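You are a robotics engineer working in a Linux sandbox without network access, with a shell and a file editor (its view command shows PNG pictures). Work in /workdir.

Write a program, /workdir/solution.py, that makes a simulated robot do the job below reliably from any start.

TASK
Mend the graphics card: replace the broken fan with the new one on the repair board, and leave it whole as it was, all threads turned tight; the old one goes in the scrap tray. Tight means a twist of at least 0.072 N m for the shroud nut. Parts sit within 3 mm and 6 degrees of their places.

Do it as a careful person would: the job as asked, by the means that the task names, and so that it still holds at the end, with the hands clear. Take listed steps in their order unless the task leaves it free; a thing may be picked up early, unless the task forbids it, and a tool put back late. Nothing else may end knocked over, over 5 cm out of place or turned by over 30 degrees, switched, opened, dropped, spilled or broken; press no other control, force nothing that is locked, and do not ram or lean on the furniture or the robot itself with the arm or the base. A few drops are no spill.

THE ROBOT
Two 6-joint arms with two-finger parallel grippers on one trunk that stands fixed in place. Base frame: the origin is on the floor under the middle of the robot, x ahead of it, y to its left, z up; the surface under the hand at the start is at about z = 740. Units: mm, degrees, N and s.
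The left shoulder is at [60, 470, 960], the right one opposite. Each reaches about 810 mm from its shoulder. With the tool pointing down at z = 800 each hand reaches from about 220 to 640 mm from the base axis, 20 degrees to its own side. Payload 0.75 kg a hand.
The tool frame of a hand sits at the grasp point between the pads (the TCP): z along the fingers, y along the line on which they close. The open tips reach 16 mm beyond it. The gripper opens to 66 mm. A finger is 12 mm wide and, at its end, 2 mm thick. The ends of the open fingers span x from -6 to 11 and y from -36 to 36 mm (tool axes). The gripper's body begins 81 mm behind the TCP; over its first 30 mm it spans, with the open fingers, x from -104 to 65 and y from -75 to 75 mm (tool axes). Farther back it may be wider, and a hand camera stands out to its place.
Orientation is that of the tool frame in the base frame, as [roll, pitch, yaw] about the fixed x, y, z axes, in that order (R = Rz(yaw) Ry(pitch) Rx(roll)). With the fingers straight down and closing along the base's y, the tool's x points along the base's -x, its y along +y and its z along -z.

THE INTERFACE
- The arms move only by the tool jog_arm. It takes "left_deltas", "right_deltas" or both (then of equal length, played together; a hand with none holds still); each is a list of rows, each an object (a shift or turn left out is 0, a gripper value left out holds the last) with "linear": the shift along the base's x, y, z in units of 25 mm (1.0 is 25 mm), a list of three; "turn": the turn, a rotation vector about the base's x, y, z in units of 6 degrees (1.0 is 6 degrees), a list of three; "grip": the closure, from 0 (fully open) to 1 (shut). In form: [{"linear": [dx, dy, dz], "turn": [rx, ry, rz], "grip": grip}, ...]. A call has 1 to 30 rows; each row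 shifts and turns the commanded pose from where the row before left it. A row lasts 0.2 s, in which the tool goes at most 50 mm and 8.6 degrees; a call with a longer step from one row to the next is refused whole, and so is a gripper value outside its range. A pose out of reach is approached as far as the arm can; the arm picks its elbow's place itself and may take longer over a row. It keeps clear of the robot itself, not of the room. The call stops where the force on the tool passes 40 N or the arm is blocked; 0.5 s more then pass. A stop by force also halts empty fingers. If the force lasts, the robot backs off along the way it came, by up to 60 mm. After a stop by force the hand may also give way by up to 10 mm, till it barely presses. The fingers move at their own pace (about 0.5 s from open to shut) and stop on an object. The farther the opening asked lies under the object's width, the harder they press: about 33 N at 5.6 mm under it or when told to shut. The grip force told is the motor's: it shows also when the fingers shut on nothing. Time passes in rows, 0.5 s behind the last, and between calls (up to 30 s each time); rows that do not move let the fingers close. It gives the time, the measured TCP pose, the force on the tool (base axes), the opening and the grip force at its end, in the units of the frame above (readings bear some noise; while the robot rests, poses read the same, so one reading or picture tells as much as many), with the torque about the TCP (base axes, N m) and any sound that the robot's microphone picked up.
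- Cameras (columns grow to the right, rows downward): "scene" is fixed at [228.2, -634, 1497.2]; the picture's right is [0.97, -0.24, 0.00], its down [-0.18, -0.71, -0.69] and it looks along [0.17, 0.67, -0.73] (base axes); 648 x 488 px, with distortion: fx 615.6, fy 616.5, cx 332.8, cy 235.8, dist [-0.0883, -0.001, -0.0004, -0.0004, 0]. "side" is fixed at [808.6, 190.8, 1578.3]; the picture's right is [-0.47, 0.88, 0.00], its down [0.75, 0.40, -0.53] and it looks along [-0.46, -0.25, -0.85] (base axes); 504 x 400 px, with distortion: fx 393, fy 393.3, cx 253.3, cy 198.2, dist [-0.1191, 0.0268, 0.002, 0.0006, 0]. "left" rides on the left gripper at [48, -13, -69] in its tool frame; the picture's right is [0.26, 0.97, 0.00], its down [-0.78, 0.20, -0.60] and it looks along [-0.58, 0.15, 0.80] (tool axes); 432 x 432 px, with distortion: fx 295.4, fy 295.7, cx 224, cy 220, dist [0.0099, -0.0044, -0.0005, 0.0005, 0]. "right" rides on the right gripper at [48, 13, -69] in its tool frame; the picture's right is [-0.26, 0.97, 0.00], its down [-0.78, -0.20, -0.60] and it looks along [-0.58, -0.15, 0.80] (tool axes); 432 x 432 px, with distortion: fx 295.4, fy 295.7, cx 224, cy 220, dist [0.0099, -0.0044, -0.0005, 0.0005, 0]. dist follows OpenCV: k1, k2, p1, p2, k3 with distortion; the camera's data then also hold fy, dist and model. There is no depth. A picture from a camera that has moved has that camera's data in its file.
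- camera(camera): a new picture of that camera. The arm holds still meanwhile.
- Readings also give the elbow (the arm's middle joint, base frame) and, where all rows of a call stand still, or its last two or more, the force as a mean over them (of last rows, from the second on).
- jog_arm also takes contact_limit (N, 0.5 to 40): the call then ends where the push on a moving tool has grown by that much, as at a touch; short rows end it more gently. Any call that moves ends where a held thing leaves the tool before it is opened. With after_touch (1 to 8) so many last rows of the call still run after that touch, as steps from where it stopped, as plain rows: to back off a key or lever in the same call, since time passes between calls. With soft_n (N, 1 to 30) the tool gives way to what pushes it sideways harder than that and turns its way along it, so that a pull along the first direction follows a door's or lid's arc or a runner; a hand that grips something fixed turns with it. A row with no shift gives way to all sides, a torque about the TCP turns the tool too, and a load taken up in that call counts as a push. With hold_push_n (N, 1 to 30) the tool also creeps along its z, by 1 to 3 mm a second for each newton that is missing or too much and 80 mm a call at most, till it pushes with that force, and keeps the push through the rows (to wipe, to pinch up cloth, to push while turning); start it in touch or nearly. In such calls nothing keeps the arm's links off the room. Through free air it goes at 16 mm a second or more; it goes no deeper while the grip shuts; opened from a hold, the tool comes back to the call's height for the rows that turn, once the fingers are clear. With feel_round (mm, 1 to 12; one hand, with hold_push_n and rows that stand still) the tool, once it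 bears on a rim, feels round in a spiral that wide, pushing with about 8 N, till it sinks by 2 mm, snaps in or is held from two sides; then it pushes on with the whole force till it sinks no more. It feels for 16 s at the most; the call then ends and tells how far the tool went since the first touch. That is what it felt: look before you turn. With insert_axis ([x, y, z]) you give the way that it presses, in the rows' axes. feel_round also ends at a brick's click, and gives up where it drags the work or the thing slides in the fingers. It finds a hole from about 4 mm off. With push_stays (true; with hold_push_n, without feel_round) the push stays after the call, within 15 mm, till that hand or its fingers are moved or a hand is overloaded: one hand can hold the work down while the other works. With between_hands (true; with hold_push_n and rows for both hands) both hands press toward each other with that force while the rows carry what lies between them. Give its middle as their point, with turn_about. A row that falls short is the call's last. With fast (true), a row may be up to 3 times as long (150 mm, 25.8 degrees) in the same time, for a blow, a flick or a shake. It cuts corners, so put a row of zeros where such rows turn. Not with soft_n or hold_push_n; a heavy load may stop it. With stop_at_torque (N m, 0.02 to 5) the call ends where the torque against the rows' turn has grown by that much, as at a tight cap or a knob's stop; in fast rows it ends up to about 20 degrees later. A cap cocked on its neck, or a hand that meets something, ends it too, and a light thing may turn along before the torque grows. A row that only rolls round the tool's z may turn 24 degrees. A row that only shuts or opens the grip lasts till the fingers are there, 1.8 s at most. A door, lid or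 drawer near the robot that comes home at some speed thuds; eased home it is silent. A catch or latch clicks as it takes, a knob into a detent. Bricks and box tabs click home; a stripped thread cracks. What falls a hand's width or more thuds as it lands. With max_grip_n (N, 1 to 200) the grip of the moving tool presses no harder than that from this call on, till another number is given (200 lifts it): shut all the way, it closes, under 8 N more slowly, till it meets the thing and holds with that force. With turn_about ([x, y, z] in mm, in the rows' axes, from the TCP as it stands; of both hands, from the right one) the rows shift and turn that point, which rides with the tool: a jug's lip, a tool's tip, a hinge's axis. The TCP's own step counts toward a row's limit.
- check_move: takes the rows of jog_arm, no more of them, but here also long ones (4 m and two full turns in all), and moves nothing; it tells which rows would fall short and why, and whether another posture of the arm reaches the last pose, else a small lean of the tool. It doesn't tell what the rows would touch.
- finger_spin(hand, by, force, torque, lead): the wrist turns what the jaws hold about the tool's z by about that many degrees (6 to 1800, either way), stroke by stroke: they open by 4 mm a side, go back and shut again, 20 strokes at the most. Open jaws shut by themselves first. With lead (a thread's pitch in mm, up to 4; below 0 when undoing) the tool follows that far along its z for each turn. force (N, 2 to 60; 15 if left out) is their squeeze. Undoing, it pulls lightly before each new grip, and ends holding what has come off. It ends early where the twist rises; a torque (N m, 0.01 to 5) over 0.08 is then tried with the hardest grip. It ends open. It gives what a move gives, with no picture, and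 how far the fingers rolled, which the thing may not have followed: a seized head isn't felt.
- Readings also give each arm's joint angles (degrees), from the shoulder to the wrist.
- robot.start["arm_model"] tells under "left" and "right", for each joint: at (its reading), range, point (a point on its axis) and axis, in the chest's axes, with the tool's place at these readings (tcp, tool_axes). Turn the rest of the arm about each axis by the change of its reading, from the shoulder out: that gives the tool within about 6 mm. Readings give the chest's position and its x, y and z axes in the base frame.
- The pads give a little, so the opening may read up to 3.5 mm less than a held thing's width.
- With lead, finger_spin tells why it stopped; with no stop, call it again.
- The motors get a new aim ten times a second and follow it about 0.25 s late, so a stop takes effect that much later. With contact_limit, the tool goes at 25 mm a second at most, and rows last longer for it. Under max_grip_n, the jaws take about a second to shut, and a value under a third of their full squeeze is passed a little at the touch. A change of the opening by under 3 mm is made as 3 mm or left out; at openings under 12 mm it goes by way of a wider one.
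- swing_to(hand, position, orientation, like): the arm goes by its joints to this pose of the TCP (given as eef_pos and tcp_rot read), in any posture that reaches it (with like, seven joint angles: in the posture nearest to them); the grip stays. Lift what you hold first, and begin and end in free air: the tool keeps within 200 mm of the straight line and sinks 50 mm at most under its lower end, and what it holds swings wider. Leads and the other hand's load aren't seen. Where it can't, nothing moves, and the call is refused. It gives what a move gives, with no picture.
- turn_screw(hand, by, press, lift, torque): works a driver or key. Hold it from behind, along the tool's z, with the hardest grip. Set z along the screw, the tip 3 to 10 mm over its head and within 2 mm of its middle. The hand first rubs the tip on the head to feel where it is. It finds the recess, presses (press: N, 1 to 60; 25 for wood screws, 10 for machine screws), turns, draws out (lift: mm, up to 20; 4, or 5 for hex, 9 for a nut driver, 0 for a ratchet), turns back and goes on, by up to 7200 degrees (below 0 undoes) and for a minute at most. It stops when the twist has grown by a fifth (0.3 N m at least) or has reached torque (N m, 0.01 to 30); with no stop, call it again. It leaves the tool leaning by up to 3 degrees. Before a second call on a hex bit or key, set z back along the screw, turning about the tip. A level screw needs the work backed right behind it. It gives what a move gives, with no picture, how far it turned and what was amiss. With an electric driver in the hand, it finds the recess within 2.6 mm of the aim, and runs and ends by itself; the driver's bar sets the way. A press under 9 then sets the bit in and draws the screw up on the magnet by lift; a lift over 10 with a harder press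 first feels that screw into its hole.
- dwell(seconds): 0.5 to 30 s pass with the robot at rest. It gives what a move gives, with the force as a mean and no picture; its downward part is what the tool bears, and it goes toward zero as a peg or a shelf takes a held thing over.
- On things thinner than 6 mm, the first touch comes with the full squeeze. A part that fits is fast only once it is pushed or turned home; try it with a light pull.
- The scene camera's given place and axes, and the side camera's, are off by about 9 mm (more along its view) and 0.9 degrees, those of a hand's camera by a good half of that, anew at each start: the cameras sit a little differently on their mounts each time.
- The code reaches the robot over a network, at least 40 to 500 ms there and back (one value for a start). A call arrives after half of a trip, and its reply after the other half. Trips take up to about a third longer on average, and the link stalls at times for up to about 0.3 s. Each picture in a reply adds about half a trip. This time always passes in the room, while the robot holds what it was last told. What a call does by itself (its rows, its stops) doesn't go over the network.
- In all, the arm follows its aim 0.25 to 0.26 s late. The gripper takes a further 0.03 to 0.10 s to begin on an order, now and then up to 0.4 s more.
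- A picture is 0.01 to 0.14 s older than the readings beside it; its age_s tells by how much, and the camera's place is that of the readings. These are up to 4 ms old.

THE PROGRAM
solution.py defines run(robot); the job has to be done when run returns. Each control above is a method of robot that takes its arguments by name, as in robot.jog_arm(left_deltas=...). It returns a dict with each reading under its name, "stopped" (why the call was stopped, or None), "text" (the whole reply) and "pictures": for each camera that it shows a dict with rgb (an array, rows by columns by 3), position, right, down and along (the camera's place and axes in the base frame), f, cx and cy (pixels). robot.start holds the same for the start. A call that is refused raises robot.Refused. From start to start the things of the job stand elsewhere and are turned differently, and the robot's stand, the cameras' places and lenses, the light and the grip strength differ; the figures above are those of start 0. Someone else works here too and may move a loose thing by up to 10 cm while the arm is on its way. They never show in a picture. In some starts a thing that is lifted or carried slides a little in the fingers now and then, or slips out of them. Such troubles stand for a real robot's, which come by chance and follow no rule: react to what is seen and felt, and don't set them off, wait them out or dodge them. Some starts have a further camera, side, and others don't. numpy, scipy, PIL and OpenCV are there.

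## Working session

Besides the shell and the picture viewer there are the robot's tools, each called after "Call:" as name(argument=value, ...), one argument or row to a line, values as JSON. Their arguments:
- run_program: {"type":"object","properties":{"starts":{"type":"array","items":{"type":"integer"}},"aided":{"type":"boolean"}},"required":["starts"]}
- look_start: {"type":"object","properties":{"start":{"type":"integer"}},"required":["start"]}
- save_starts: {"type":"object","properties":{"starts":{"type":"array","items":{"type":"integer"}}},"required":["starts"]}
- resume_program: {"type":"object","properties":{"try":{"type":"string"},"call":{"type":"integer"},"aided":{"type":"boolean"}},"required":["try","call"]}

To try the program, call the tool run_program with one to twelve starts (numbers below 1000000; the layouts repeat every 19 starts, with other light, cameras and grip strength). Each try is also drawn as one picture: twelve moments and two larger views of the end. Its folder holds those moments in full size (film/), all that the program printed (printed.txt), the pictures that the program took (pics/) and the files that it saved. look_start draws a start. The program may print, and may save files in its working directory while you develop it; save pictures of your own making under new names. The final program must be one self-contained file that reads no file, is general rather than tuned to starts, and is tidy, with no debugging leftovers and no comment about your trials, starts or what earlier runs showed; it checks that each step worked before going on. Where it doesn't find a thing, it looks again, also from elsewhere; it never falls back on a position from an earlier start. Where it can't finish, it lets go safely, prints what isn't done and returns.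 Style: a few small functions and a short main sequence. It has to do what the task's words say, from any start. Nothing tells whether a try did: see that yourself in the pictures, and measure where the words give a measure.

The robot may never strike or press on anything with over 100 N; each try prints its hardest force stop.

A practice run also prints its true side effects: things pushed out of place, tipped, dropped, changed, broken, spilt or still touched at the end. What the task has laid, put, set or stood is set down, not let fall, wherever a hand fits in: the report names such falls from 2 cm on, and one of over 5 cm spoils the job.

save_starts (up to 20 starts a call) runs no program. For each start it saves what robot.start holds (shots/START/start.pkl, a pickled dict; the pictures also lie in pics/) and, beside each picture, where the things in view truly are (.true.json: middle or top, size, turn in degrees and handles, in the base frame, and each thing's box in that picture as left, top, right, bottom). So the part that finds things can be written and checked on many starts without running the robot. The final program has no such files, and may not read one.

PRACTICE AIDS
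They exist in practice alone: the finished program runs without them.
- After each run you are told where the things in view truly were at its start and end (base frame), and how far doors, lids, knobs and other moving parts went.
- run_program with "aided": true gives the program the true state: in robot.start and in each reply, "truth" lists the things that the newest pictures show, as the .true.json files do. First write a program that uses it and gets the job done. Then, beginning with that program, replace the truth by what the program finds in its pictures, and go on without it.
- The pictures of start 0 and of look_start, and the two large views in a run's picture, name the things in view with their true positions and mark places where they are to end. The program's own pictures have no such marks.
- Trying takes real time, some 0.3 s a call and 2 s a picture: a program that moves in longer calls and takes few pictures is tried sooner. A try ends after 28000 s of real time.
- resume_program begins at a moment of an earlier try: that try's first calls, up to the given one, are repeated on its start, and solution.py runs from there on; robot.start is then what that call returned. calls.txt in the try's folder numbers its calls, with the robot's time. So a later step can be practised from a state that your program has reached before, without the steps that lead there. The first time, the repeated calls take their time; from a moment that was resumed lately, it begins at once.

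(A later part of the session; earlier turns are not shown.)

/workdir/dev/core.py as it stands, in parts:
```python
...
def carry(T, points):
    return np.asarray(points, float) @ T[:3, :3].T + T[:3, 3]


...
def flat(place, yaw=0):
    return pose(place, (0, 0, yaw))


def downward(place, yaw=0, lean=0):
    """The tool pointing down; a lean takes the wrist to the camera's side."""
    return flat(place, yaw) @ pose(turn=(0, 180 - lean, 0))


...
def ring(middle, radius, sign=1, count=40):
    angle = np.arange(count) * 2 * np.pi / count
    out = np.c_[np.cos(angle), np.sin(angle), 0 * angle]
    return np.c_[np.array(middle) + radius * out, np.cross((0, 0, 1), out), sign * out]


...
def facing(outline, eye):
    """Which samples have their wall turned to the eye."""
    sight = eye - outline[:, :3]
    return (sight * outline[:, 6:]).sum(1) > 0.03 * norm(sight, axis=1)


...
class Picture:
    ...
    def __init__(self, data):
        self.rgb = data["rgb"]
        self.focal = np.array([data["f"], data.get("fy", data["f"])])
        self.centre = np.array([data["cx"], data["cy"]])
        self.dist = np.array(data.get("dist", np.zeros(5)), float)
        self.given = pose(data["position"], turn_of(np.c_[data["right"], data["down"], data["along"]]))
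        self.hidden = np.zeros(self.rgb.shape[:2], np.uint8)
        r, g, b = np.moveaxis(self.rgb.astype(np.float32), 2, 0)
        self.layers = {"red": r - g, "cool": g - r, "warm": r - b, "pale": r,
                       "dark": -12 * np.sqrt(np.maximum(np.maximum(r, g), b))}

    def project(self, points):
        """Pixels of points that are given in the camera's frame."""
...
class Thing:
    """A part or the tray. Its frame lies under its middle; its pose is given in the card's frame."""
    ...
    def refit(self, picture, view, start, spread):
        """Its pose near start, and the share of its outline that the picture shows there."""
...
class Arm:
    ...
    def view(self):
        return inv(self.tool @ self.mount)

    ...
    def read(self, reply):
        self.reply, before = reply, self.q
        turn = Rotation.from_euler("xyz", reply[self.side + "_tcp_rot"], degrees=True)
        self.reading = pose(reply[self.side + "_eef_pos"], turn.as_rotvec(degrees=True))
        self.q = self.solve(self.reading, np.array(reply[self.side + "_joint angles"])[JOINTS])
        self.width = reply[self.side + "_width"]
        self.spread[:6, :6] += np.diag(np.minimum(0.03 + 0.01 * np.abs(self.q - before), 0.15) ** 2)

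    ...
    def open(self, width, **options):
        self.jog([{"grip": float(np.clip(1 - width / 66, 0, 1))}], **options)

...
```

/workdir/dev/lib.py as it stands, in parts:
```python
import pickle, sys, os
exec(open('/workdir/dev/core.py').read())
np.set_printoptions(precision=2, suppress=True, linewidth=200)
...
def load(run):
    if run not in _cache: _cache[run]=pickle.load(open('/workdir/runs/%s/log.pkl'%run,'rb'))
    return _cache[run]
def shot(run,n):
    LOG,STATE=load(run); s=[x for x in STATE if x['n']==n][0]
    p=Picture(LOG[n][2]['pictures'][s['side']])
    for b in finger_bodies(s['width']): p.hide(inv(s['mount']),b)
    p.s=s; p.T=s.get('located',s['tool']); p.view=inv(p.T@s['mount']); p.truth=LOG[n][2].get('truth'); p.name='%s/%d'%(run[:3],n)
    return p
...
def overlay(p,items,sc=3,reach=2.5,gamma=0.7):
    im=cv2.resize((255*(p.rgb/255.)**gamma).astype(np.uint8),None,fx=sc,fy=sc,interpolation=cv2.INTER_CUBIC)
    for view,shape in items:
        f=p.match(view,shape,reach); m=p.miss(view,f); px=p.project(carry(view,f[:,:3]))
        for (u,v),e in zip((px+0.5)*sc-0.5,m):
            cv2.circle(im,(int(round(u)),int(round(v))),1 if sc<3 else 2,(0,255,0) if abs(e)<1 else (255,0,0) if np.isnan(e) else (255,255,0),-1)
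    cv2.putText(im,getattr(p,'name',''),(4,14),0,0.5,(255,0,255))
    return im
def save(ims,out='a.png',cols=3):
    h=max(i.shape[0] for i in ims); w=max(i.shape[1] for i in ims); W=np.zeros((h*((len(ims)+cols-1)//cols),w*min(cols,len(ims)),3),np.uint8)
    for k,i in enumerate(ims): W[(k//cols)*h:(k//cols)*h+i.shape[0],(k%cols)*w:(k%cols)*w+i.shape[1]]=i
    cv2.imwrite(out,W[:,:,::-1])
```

View /workdir/a.png

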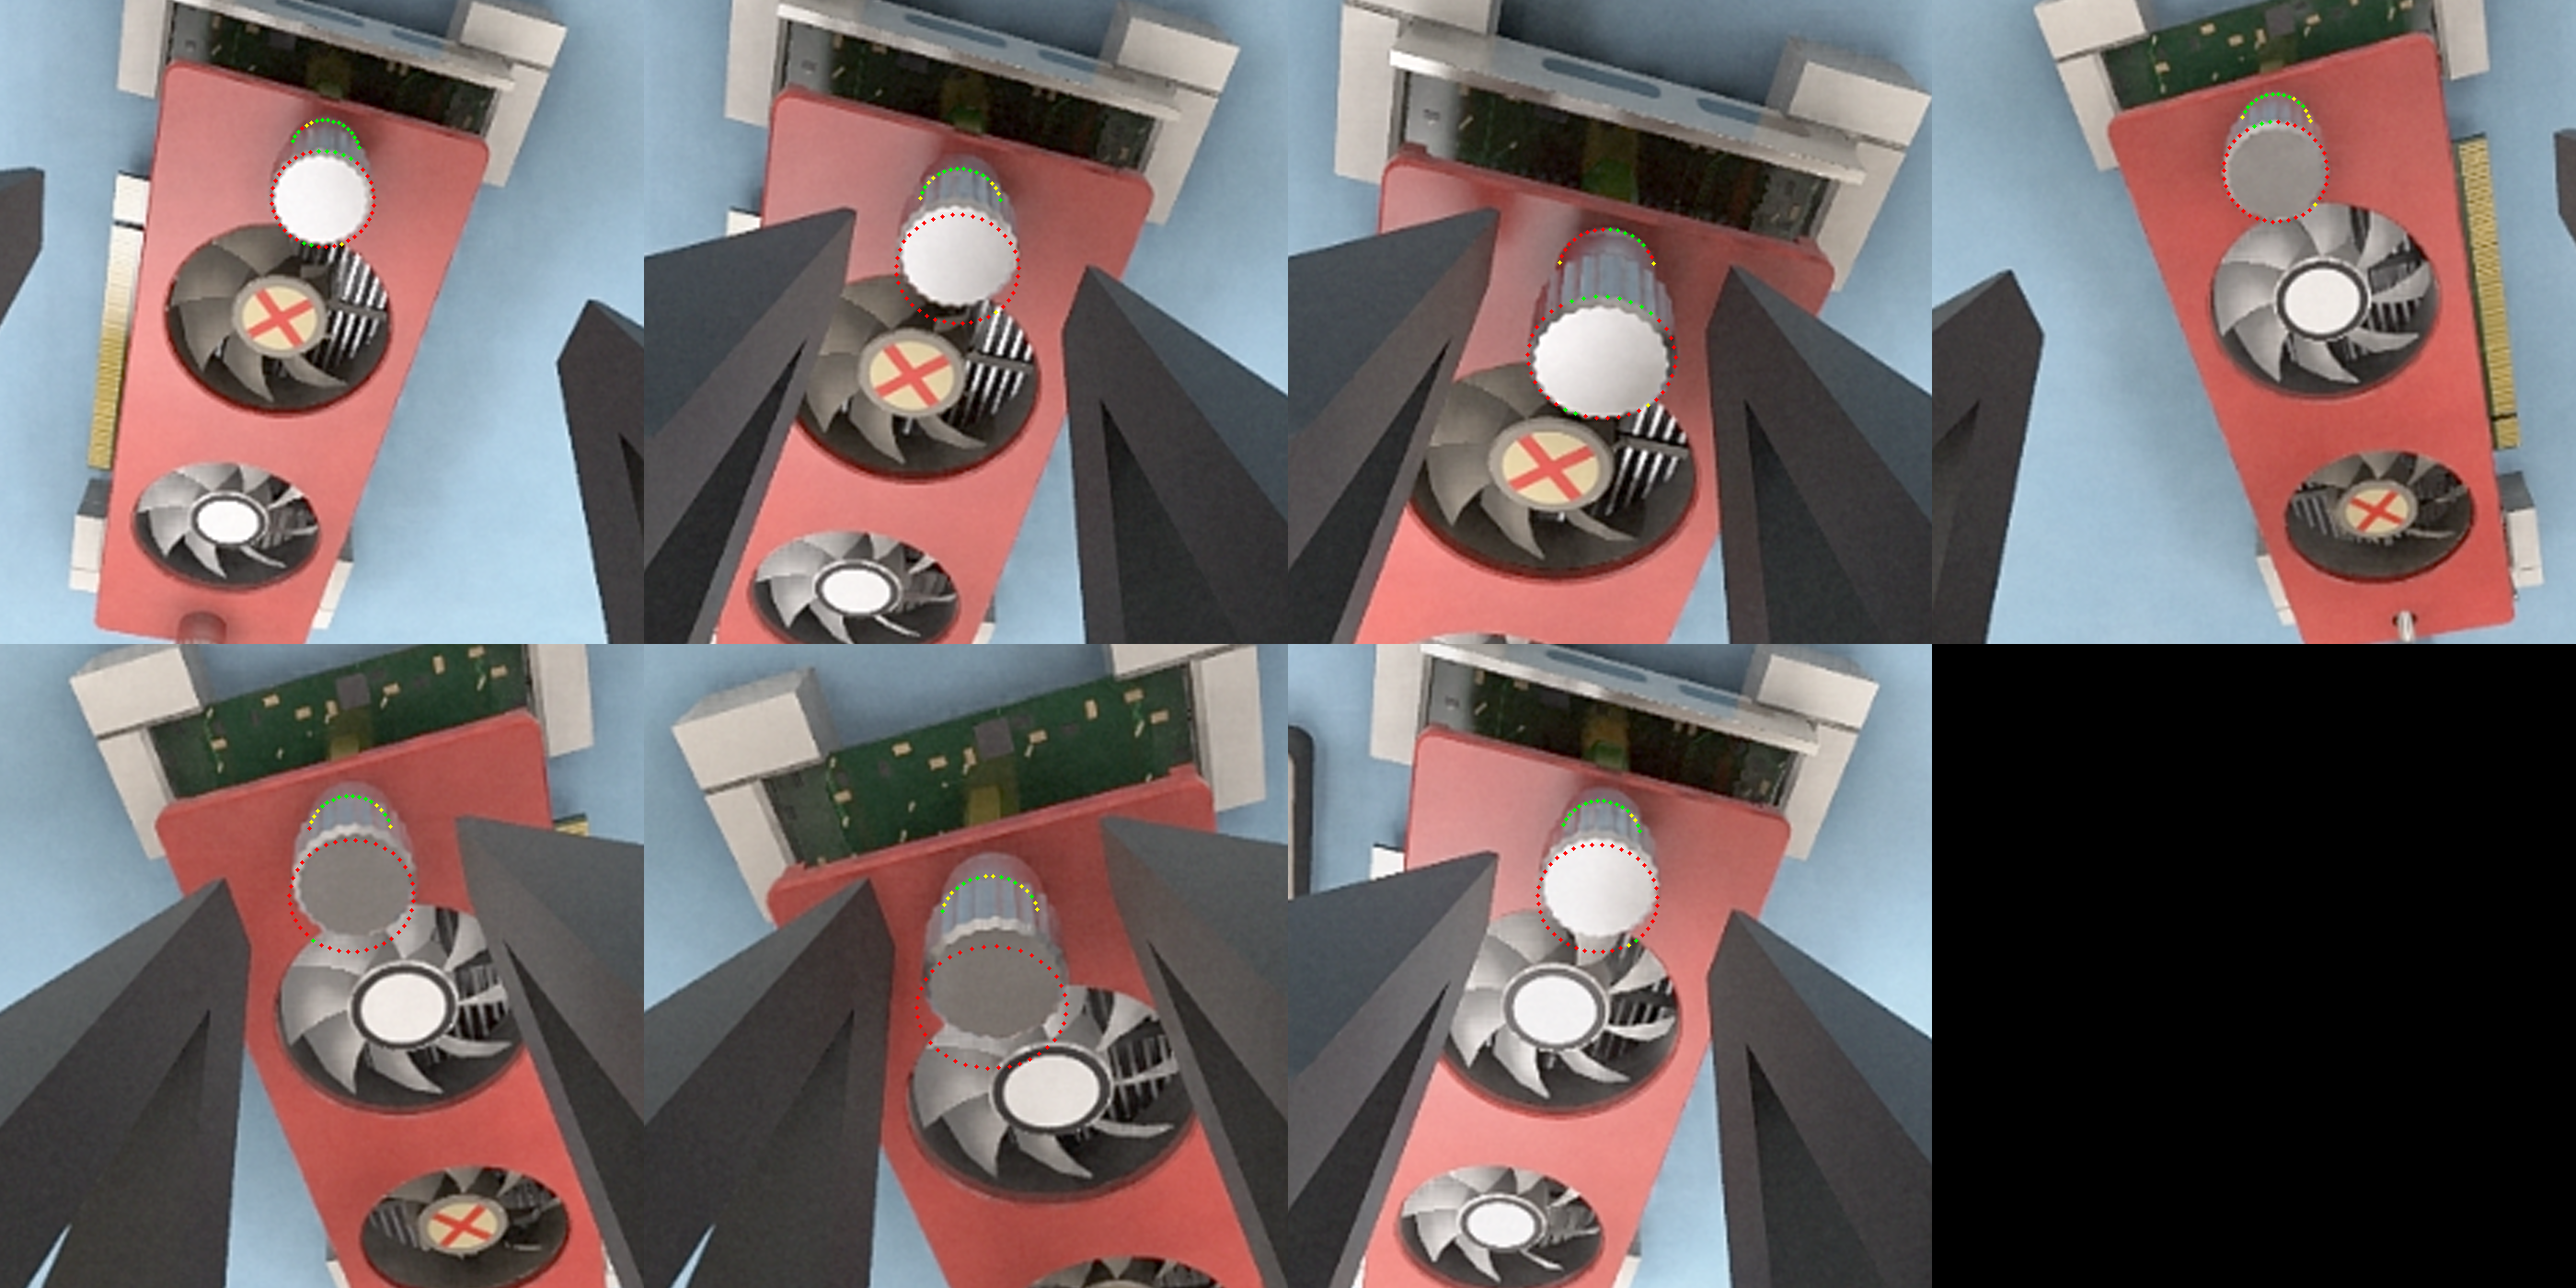

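View /workdir/b.png

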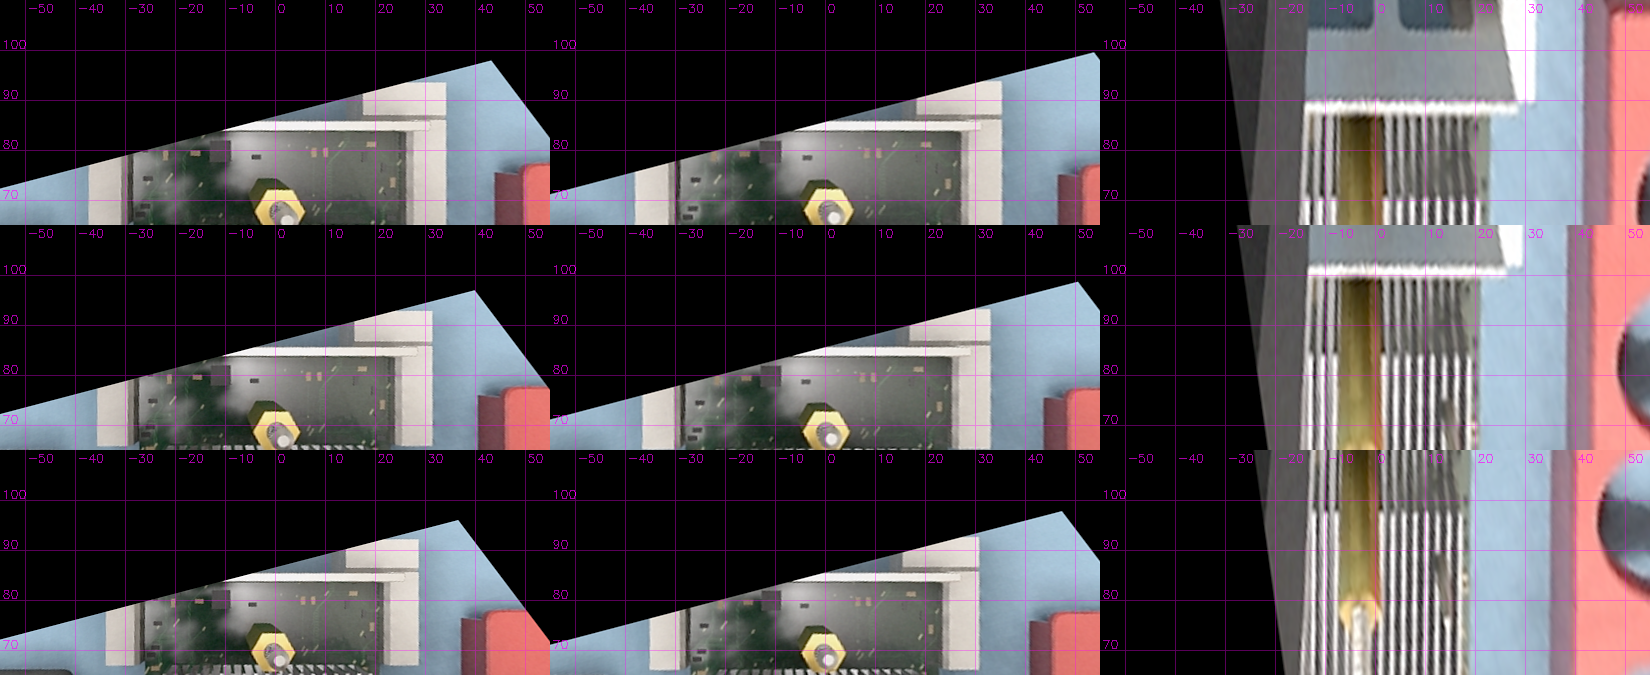

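```bash
cd /workdir && python3 - <<'E'
s=open('dev/core.py').read()
s=s.replace('''        self.layers = {"red": r - g, "cool": g - r, "warm": r - b, "pale": r,
''','''        self.layers = {"red": r - g, "cool": g - r, "warm": r - b, "pale": r, "grey": -np.ptp([r, g, b], axis=0),
''')
open('dev/core.py','w').write(s)
E
cat > dev/t10.py <<'E'
exec(open('/workdir/dev/lib.py').read())
def shape2(eye):
    foot = ring((0, 0, 0), 6.05)
    return [("grey", ring((0, 0, 19.4), 7.9)), ("cool", foot[facing(foot, eye)])]
ims=[]
C=[('013_start9',n,(0,69,41)) for n in (10,14,16)]+[('013_start9',n,(0,-69,41)) for n in (98,101,103)]+[('018_start9',754,(0,69,41))]+[('016_start9',n,(0.4,129,0)) for n in (413,415,418)]+[('016_start9',n,None) for n in (420,422,424,426,429,439)]
LOG,STATE=load('013_start9')
C+=[('013_start9',s['n'],'held') for s in STATE if s['width']<20 and s['n']<224]
for run,n,P0 in C:
    p=shot(run,n); out=''
    for sh_ in (nut_shape,shape2):
        nut=Thing('nut',sh_,(16,16,20),1,depth=6,sure=0.58)
        if P0 is None or P0=='held':
            S=p.T@inv(downward((0,0,22),-90 if p.s['side']=='left' else 90)); sp=(0.7, 1.5, 1.5, 3, 1, 1.5)
        else: S=flat(P0)@flat((0,0,1.5)); sp=(1,1,2.5,1,1,1)
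        P,sh=nut.refit(p,p.view,S,sp); out+='   %s %.2f'%((inv(S)@P)[:3,3]+(0,0,0 if P0 is None or P0=='held' else 1.5),sh)
    print(run[:3],n,p.T[:3,3].round(),out)
    c=p.project(carry(p.view@P,[(0,0,12)]))[0]*3; c=c.astype(int).clip(160,1130)
    ims.append(overlay(p,[(p.view@P,shape2)],3)[c[1]-160:c[1]+160,c[0]-160:c[0]+160])
save(ims,'a.png',6)
E
python3 dev/t10.py
```

```text
013 10 [ -0.  70. 110.]    [0.15 0.25 0.89] 0.32   [0.01 0.52 1.46] 0.67
013 14 [ 0. 68. 87.]    [0.03 0.43 0.66] 0.32   [-0.01  0.68  1.25] 0.68
013 16 [-0. 68. 62.]    [-0.06  0.49  0.39] 0.26   [-0.01  1.01  1.55] 0.43
013 98 [ -2. -69. 108.]    [-0.08 -0.28  1.13] 0.26   [-0.17 -0.63  2.26] 0.61
013 101 [  0. -69.  84.]    [ 0.07 -0.54  0.87] 0.33   [-0.09 -1.07  2.36] 0.60
013 103 [ -1. -70.  63.]    [-0.08 -0.56  0.96] 0.29   [-0.17 -0.91  1.75] 0.50
018 754 [ 1. 68. 89.]    [ 0.27 -0.35  2.62] 0.26   [-0.06  1.19  1.59] 0.58
016 413 [  1. 129.  89.]    [-0.08 -0.11  1.3 ] 0.70   [-0.08  0.02  1.67] 0.70
016 415 [ -0. 129.  47.]    [0.05 0.35 0.67] 0.69   [0.04 0.74 1.55] 0.69
016 418 [  1. 129.  24.]    [-0.11  0.41  0.56] 0.70   [-0.12  0.91  1.55] 0.70
016 420 [  2. 129.  25.]    [-0.05  0.99 -1.29] 0.53   [-0.07  0.9  -0.7 ] 0.56
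016 422 [ -0. 128.  42.]    [-0.09  0.91 -1.1 ] 0.54   [-0.07  0.78 -0.45] 0.56
016 424 [ -0. 129.  79.]    [-0.13  0.79 -0.76] 0.29   [-0.1   0.82 -0.51] 0.21
016 426 [-1. 69. 81.]    [-0.06  1.59 -0.36] 0.69   [-0.06  1.39 -0.79] 0.63
016 429 [-1. 69. 78.]    [-0.12  1.44 -0.67] 0.59   [-0.14  1.39 -0.76] 0.55
016 439 [-1. 69. 69.]    [-0.13  1.69 -0.69] 0.51   [-0.14  1.64 -0.74] 0.51
013 74 [-1. 70. 85.]    [ 0.05  0.72 -0.48] 0.65   [-0.09  1.21  0.73] 0.78
013 76 [ 0. 98. 86.]    [-0.01  0.86 -0.23] 0.64   [-0.15  1.48  1.25] 0.97
013 78 [  0. 130.  77.]    [-0.13  0.12  0.26] 0.28   [ 0.01  0.37 -0.19] 0.21
013 82 [  0. 130.  25.]    [ 0.08  0.27 -0.02] 0.55   [0.06 0.23 0.7 ] 0.54
013 177 [  1. -69.  88.]    [ 0.18 -1.22 -0.49] 0.70   [ 0.15 -1.31 -0.2 ] 0.54
013 186 [  -1. -100.   84.]    [-0.06 -0.48 -0.26] 0.21   [-0.24 -0.28  0.69] 0.39
013 195 [  -1. -130.   75.]    [ 0.23 -0.64 -0.5 ] 0.22   [ 0.04 -0.64 -0.13] 0.10
013 204 [   0. -131.   25.]    [ 0.   -0.47  0.34] 0.59   [-0.1  -0.41  1.2 ] 0.56
```

View /workdir/a.png

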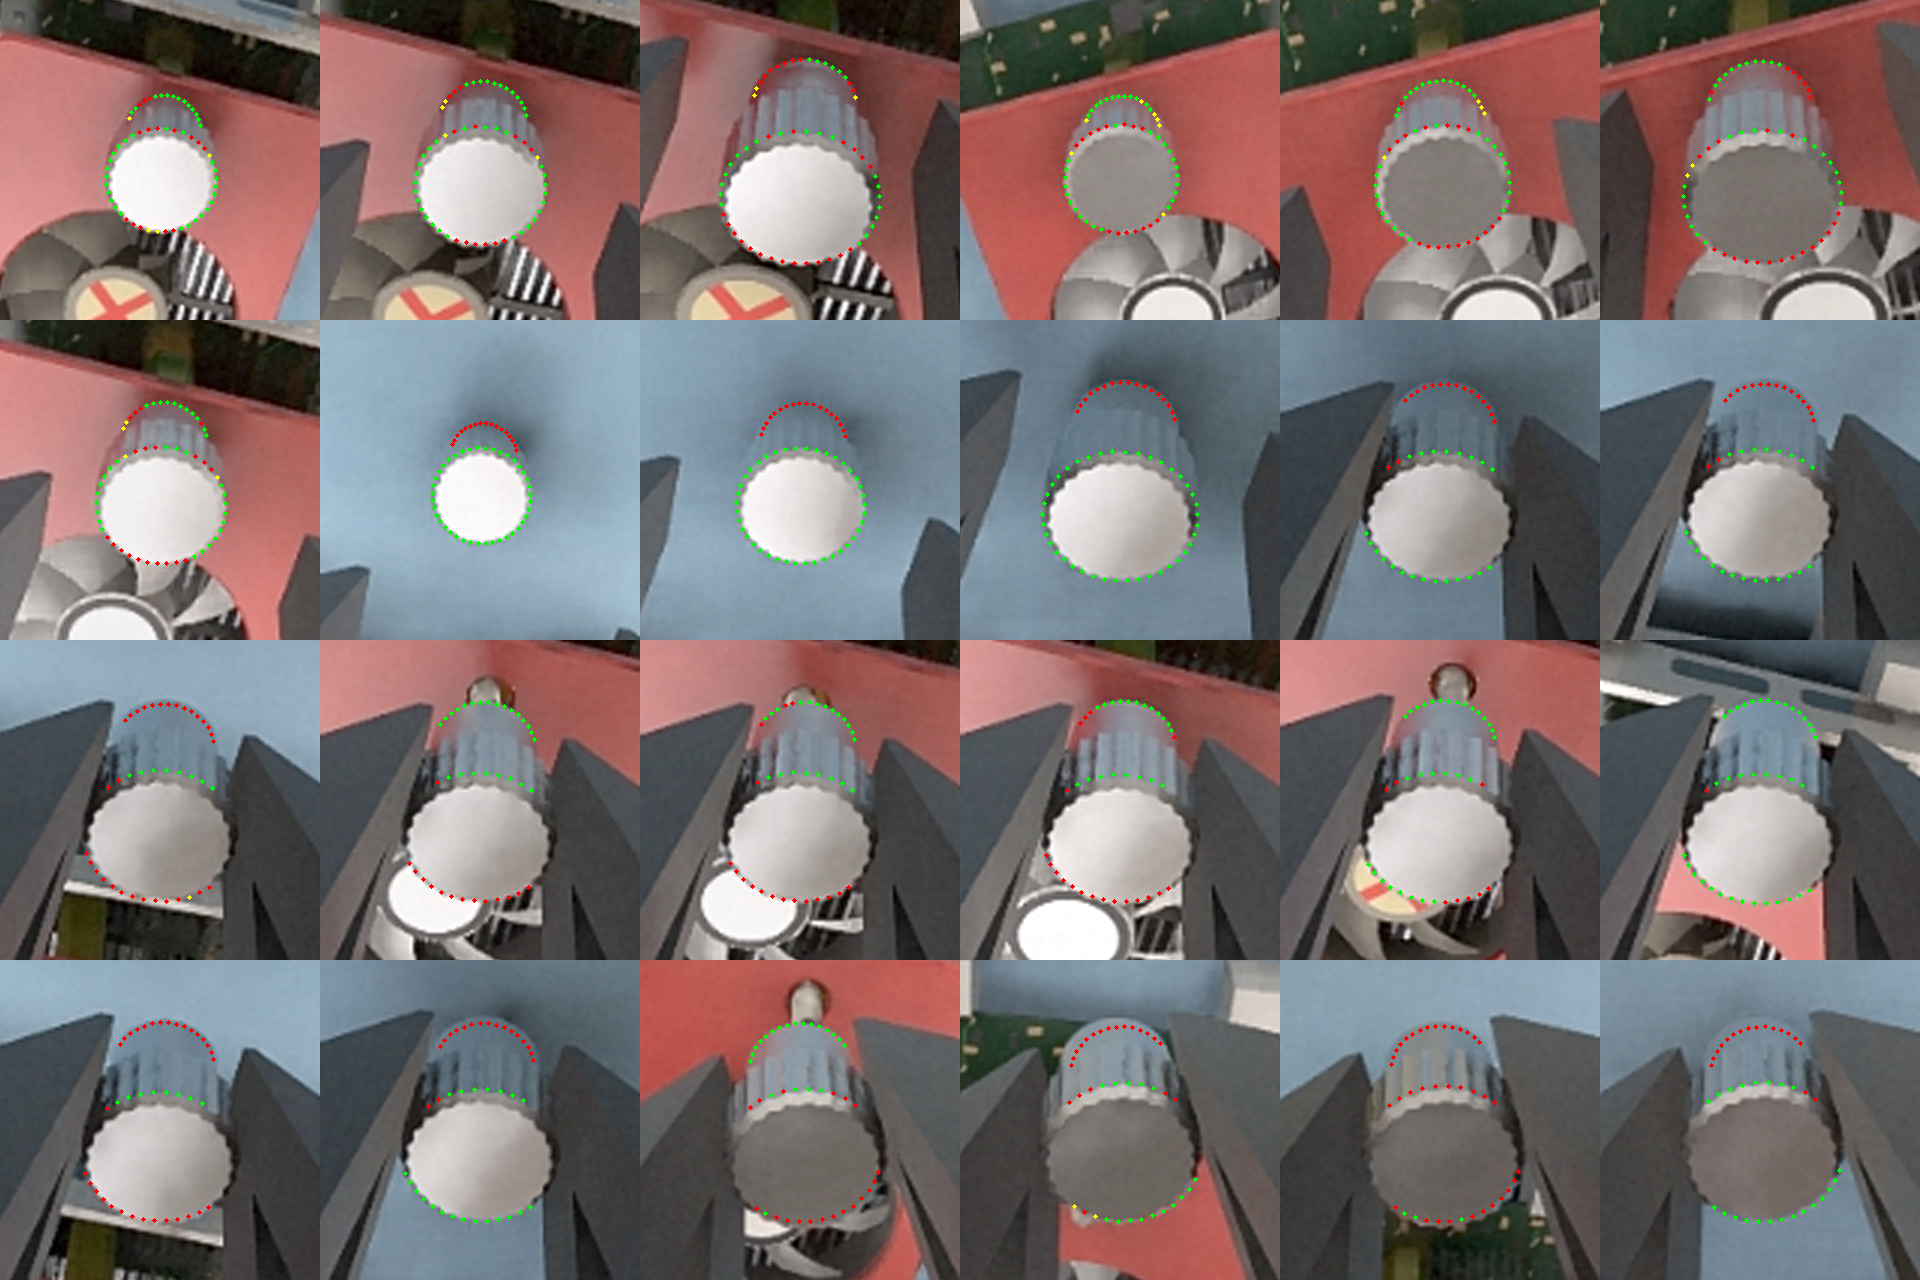

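```bash
cd /workdir && cat > dev/t10.py <<'E'
exec(open('/workdir/dev/lib.py').read())
C=[('013_start9',n,(0,69,41)) for n in (10,14,16)]+[('013_start9',n,(0,-69,41)) for n in (98,101,103)]+[('018_start9',754,(0,69,41))]+[('016_start9',n,(0.4,129,0)) for n in (413,415,418)]
PS=[shot(r,n) for r,n,_ in C]
for r,z in ((7.9,19.4),(8.0,19.4),(8.1,19.4),(8.1,19.0),(8.2,19.2),(8.0,19.8)):
    def shape2(eye):
        foot = ring((0, 0, 0), 6.05)
        return [("grey", ring((0, 0, z), r)), ("cool", foot[facing(foot, eye)])]
    nut=Thing('nut',shape2,(16,16,20),1,depth=6,sure=0.58); out=[]
    for p,(run,n,P0) in zip(PS,C):
        P,sh=nut.refit(p,p.view,flat(P0),(3,3,3,.5,.5,1)); out.append((np.sign(P0[1])*(P[1,3]-P0[1]),P[2,3]-P0[2],sh))
    print(r,z); print(np.array(out).T)
E
python3 dev/t10.py
```

```text
7.9 19.4
[[ 0.54  0.76  1.2   0.68  1.27  1.14  1.41 -0.08  1.03  1.38]
 [ 1.4   1.3   1.83  2.32  2.79  2.19  2.03  1.38  1.85  1.96]
 [ 0.67  0.68  0.45  0.63  0.62  0.48  0.6   0.7   0.69  0.7 ]]
8.0 19.4
[[ 0.26  0.47  0.84  0.41  0.95  0.83  1.09 -0.55  0.49  0.8 ]
 [ 0.62  0.63  1.15  1.46  1.96  1.57  1.25  0.07  0.78  1.1 ]
 [ 0.67  0.68  0.45  0.61  0.62  0.5   0.6   0.7   0.69  0.7 ]]
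8.1 19.4
[[-0.05  0.15  0.42  0.13  0.64  0.53  0.76 -1.01 -0.05  0.22]
 [-0.25 -0.12  0.37  0.55  1.14  0.97  0.48 -1.23 -0.28  0.24]
 [ 0.67  0.67  0.43  0.63  0.62  0.53  0.61  0.7   0.69  0.69]]
8.1 19.0
[[ 0.04  0.24  0.46  0.25  0.78  0.73  0.76 -1.05 -0.07  0.2 ]
 [ 0.18  0.27  0.71  1.03  1.66  1.5   0.83 -0.92  0.07  0.62]
 [ 0.67  0.68  0.43  0.67  0.6   0.52  0.6   0.7   0.69  0.69]]
8.2 19.2
[[-0.3  -0.12 -0.04 -0.05  0.44  0.48  0.45 -1.48 -0.59 -0.36]
 [-0.79 -0.66 -0.21 -0.04  0.68  0.84 -0.06 -2.35 -1.16 -0.43]
 [ 0.68  0.7   0.43  0.67  0.62  0.45  0.61  0.7   0.69  0.69]]
8.0 19.8
[[ 0.15  0.35  0.69  0.31  0.83  0.64  0.93 -0.51  0.51  0.81]
 [ 0.15  0.19  0.69  0.99  1.5   1.06  0.7  -0.24  0.43  0.72]
 [ 0.67  0.63  0.45  0.63  0.62  0.5   0.6   0.7   0.69  0.7 ]]
```

```bash
cd /workdir && python3 - <<'E'
import pickle,numpy as np,cv2,json
ims=[]
for n in range(19):
    s=pickle.load(open('/workdir/shots/%d/start.pkl'%n,'rb'))
    for c in ('left','right'):
        im=s['pictures'][c]['rgb']; ims.append(cv2.resize(im,(216,216),interpolation=cv2.INTER_AREA))
W=np.zeros((216*4,216*10,3),np.uint8)
for k,i in enumerate(ims): W[k//10*216:k//10*216+216,k%10*216:k%10*216+216]=i
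cv2.imwrite('a.png',W[:,:,::-1])
E
```

```text
(no output)
```

View /workdir/a.png

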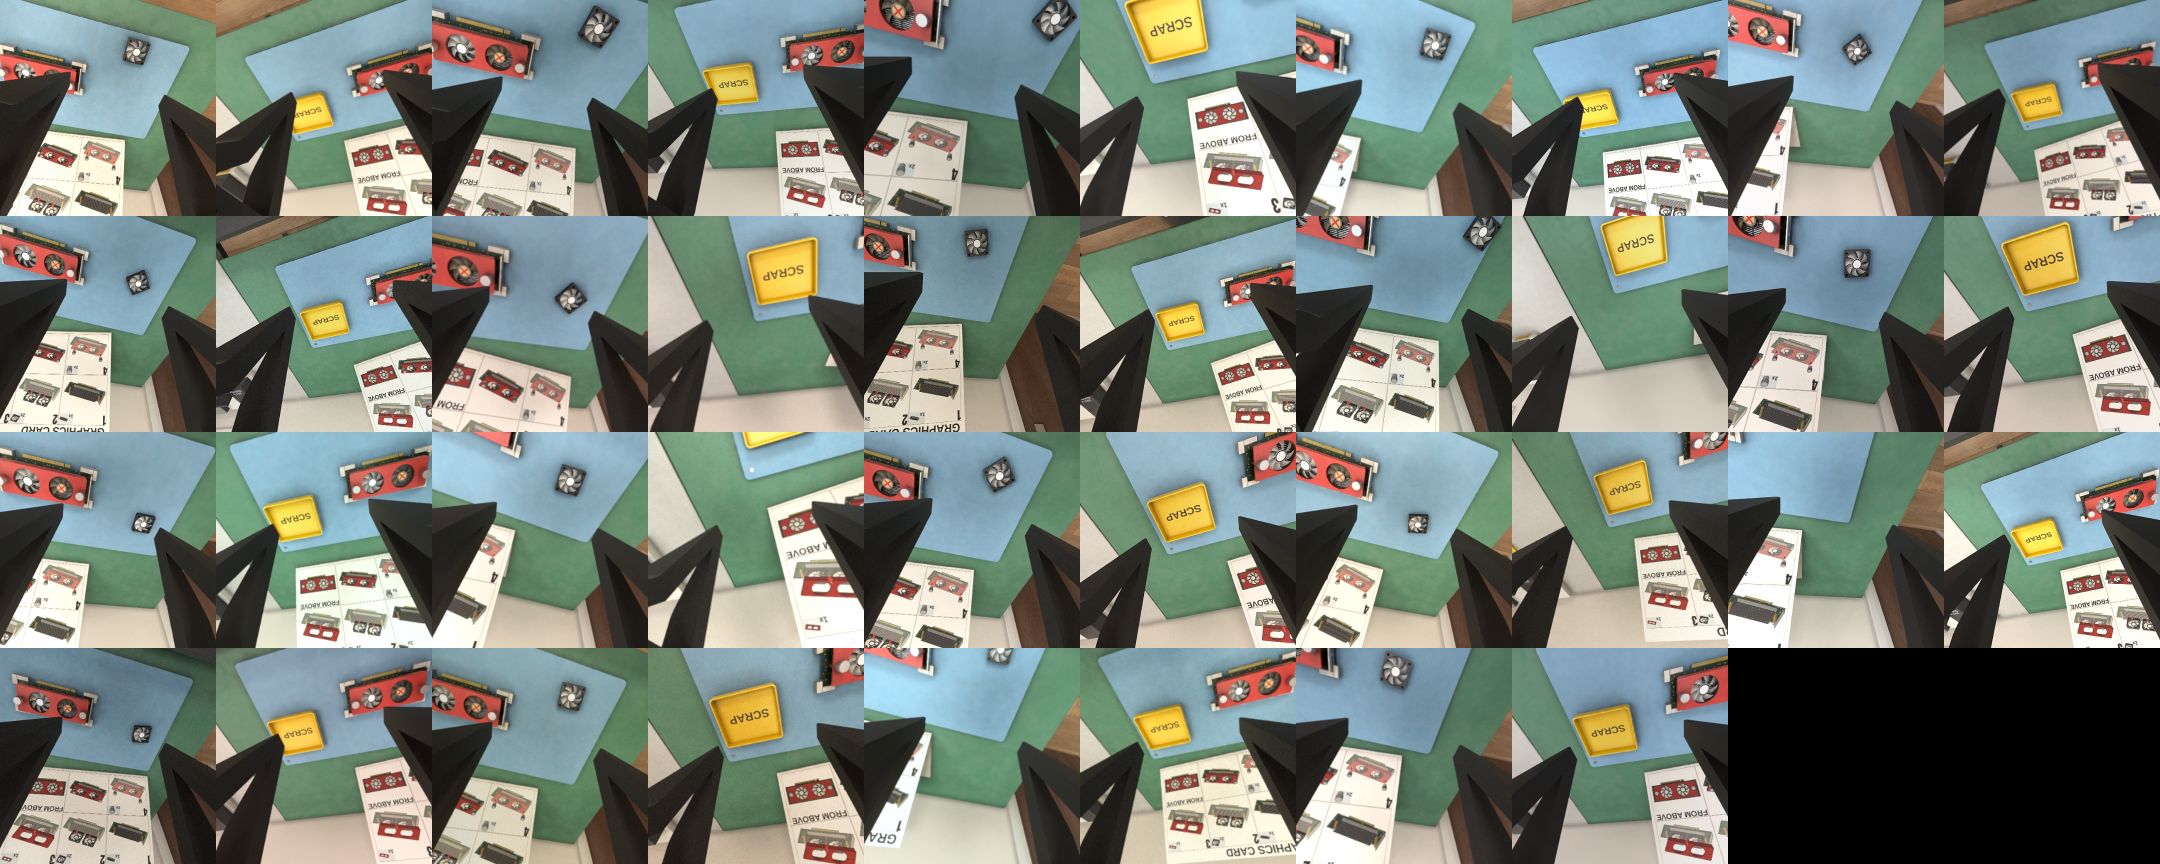

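```bash
cd /workdir && sed -i 's/"grey": -np.ptp(\[r, g, b\], axis=0),/"steel": np.minimum(r - b, g - r + 30),/' dev/core.py && sed -i 's/"grey"/"steel"/; s/for r,z in .*/for r,z in ((7.9,19.4),(8.0,19.4),(8.05,19.5),(8.1,19.5)):/' dev/t10.py && python3 dev/t10.py
```

```text
7.9 19.4
[[ 0.89  1.09  1.6   0.65  1.29  1.36  1.56 -0.29  0.41  0.52]
 [ 2.54  2.37  2.73  2.35  2.96  2.79  2.58  0.87  0.68  0.64]
 [ 0.65  0.65  0.47  0.67  0.66  0.53  0.63  0.7   0.69  0.7 ]]
8.0 19.4
[[ 0.54  0.76  1.31  0.46  1.    1.06  1.21 -0.77 -0.15 -0.06]
 [ 1.64  1.57  2.21  1.62  2.16  2.17  1.75 -0.46 -0.43 -0.23]
 [ 0.68  0.65  0.47  0.67  0.66  0.57  0.65  0.7   0.69  0.69]]
8.05 19.5
[[ 0.33  0.55  1.11  0.3   0.81  0.86  1.   -0.99 -0.42 -0.35]
 [ 1.05  1.03  1.8   1.06  1.62  1.71  1.2  -1.19 -1.07 -0.76]
 [ 0.7   0.65  0.47  0.65  0.64  0.57  0.65  0.7   0.69  0.69]]
8.1 19.5
[[ 0.14  0.38  0.93  0.17  0.65  0.69  0.83 -1.23 -0.7  -0.64]
 [ 0.56  0.6   1.5   0.62  1.19  1.33  0.78 -1.84 -1.61 -1.2 ]
 [ 0.68  0.65  0.47  0.68  0.6   0.5   0.65  0.7   0.69  0.69]]
```

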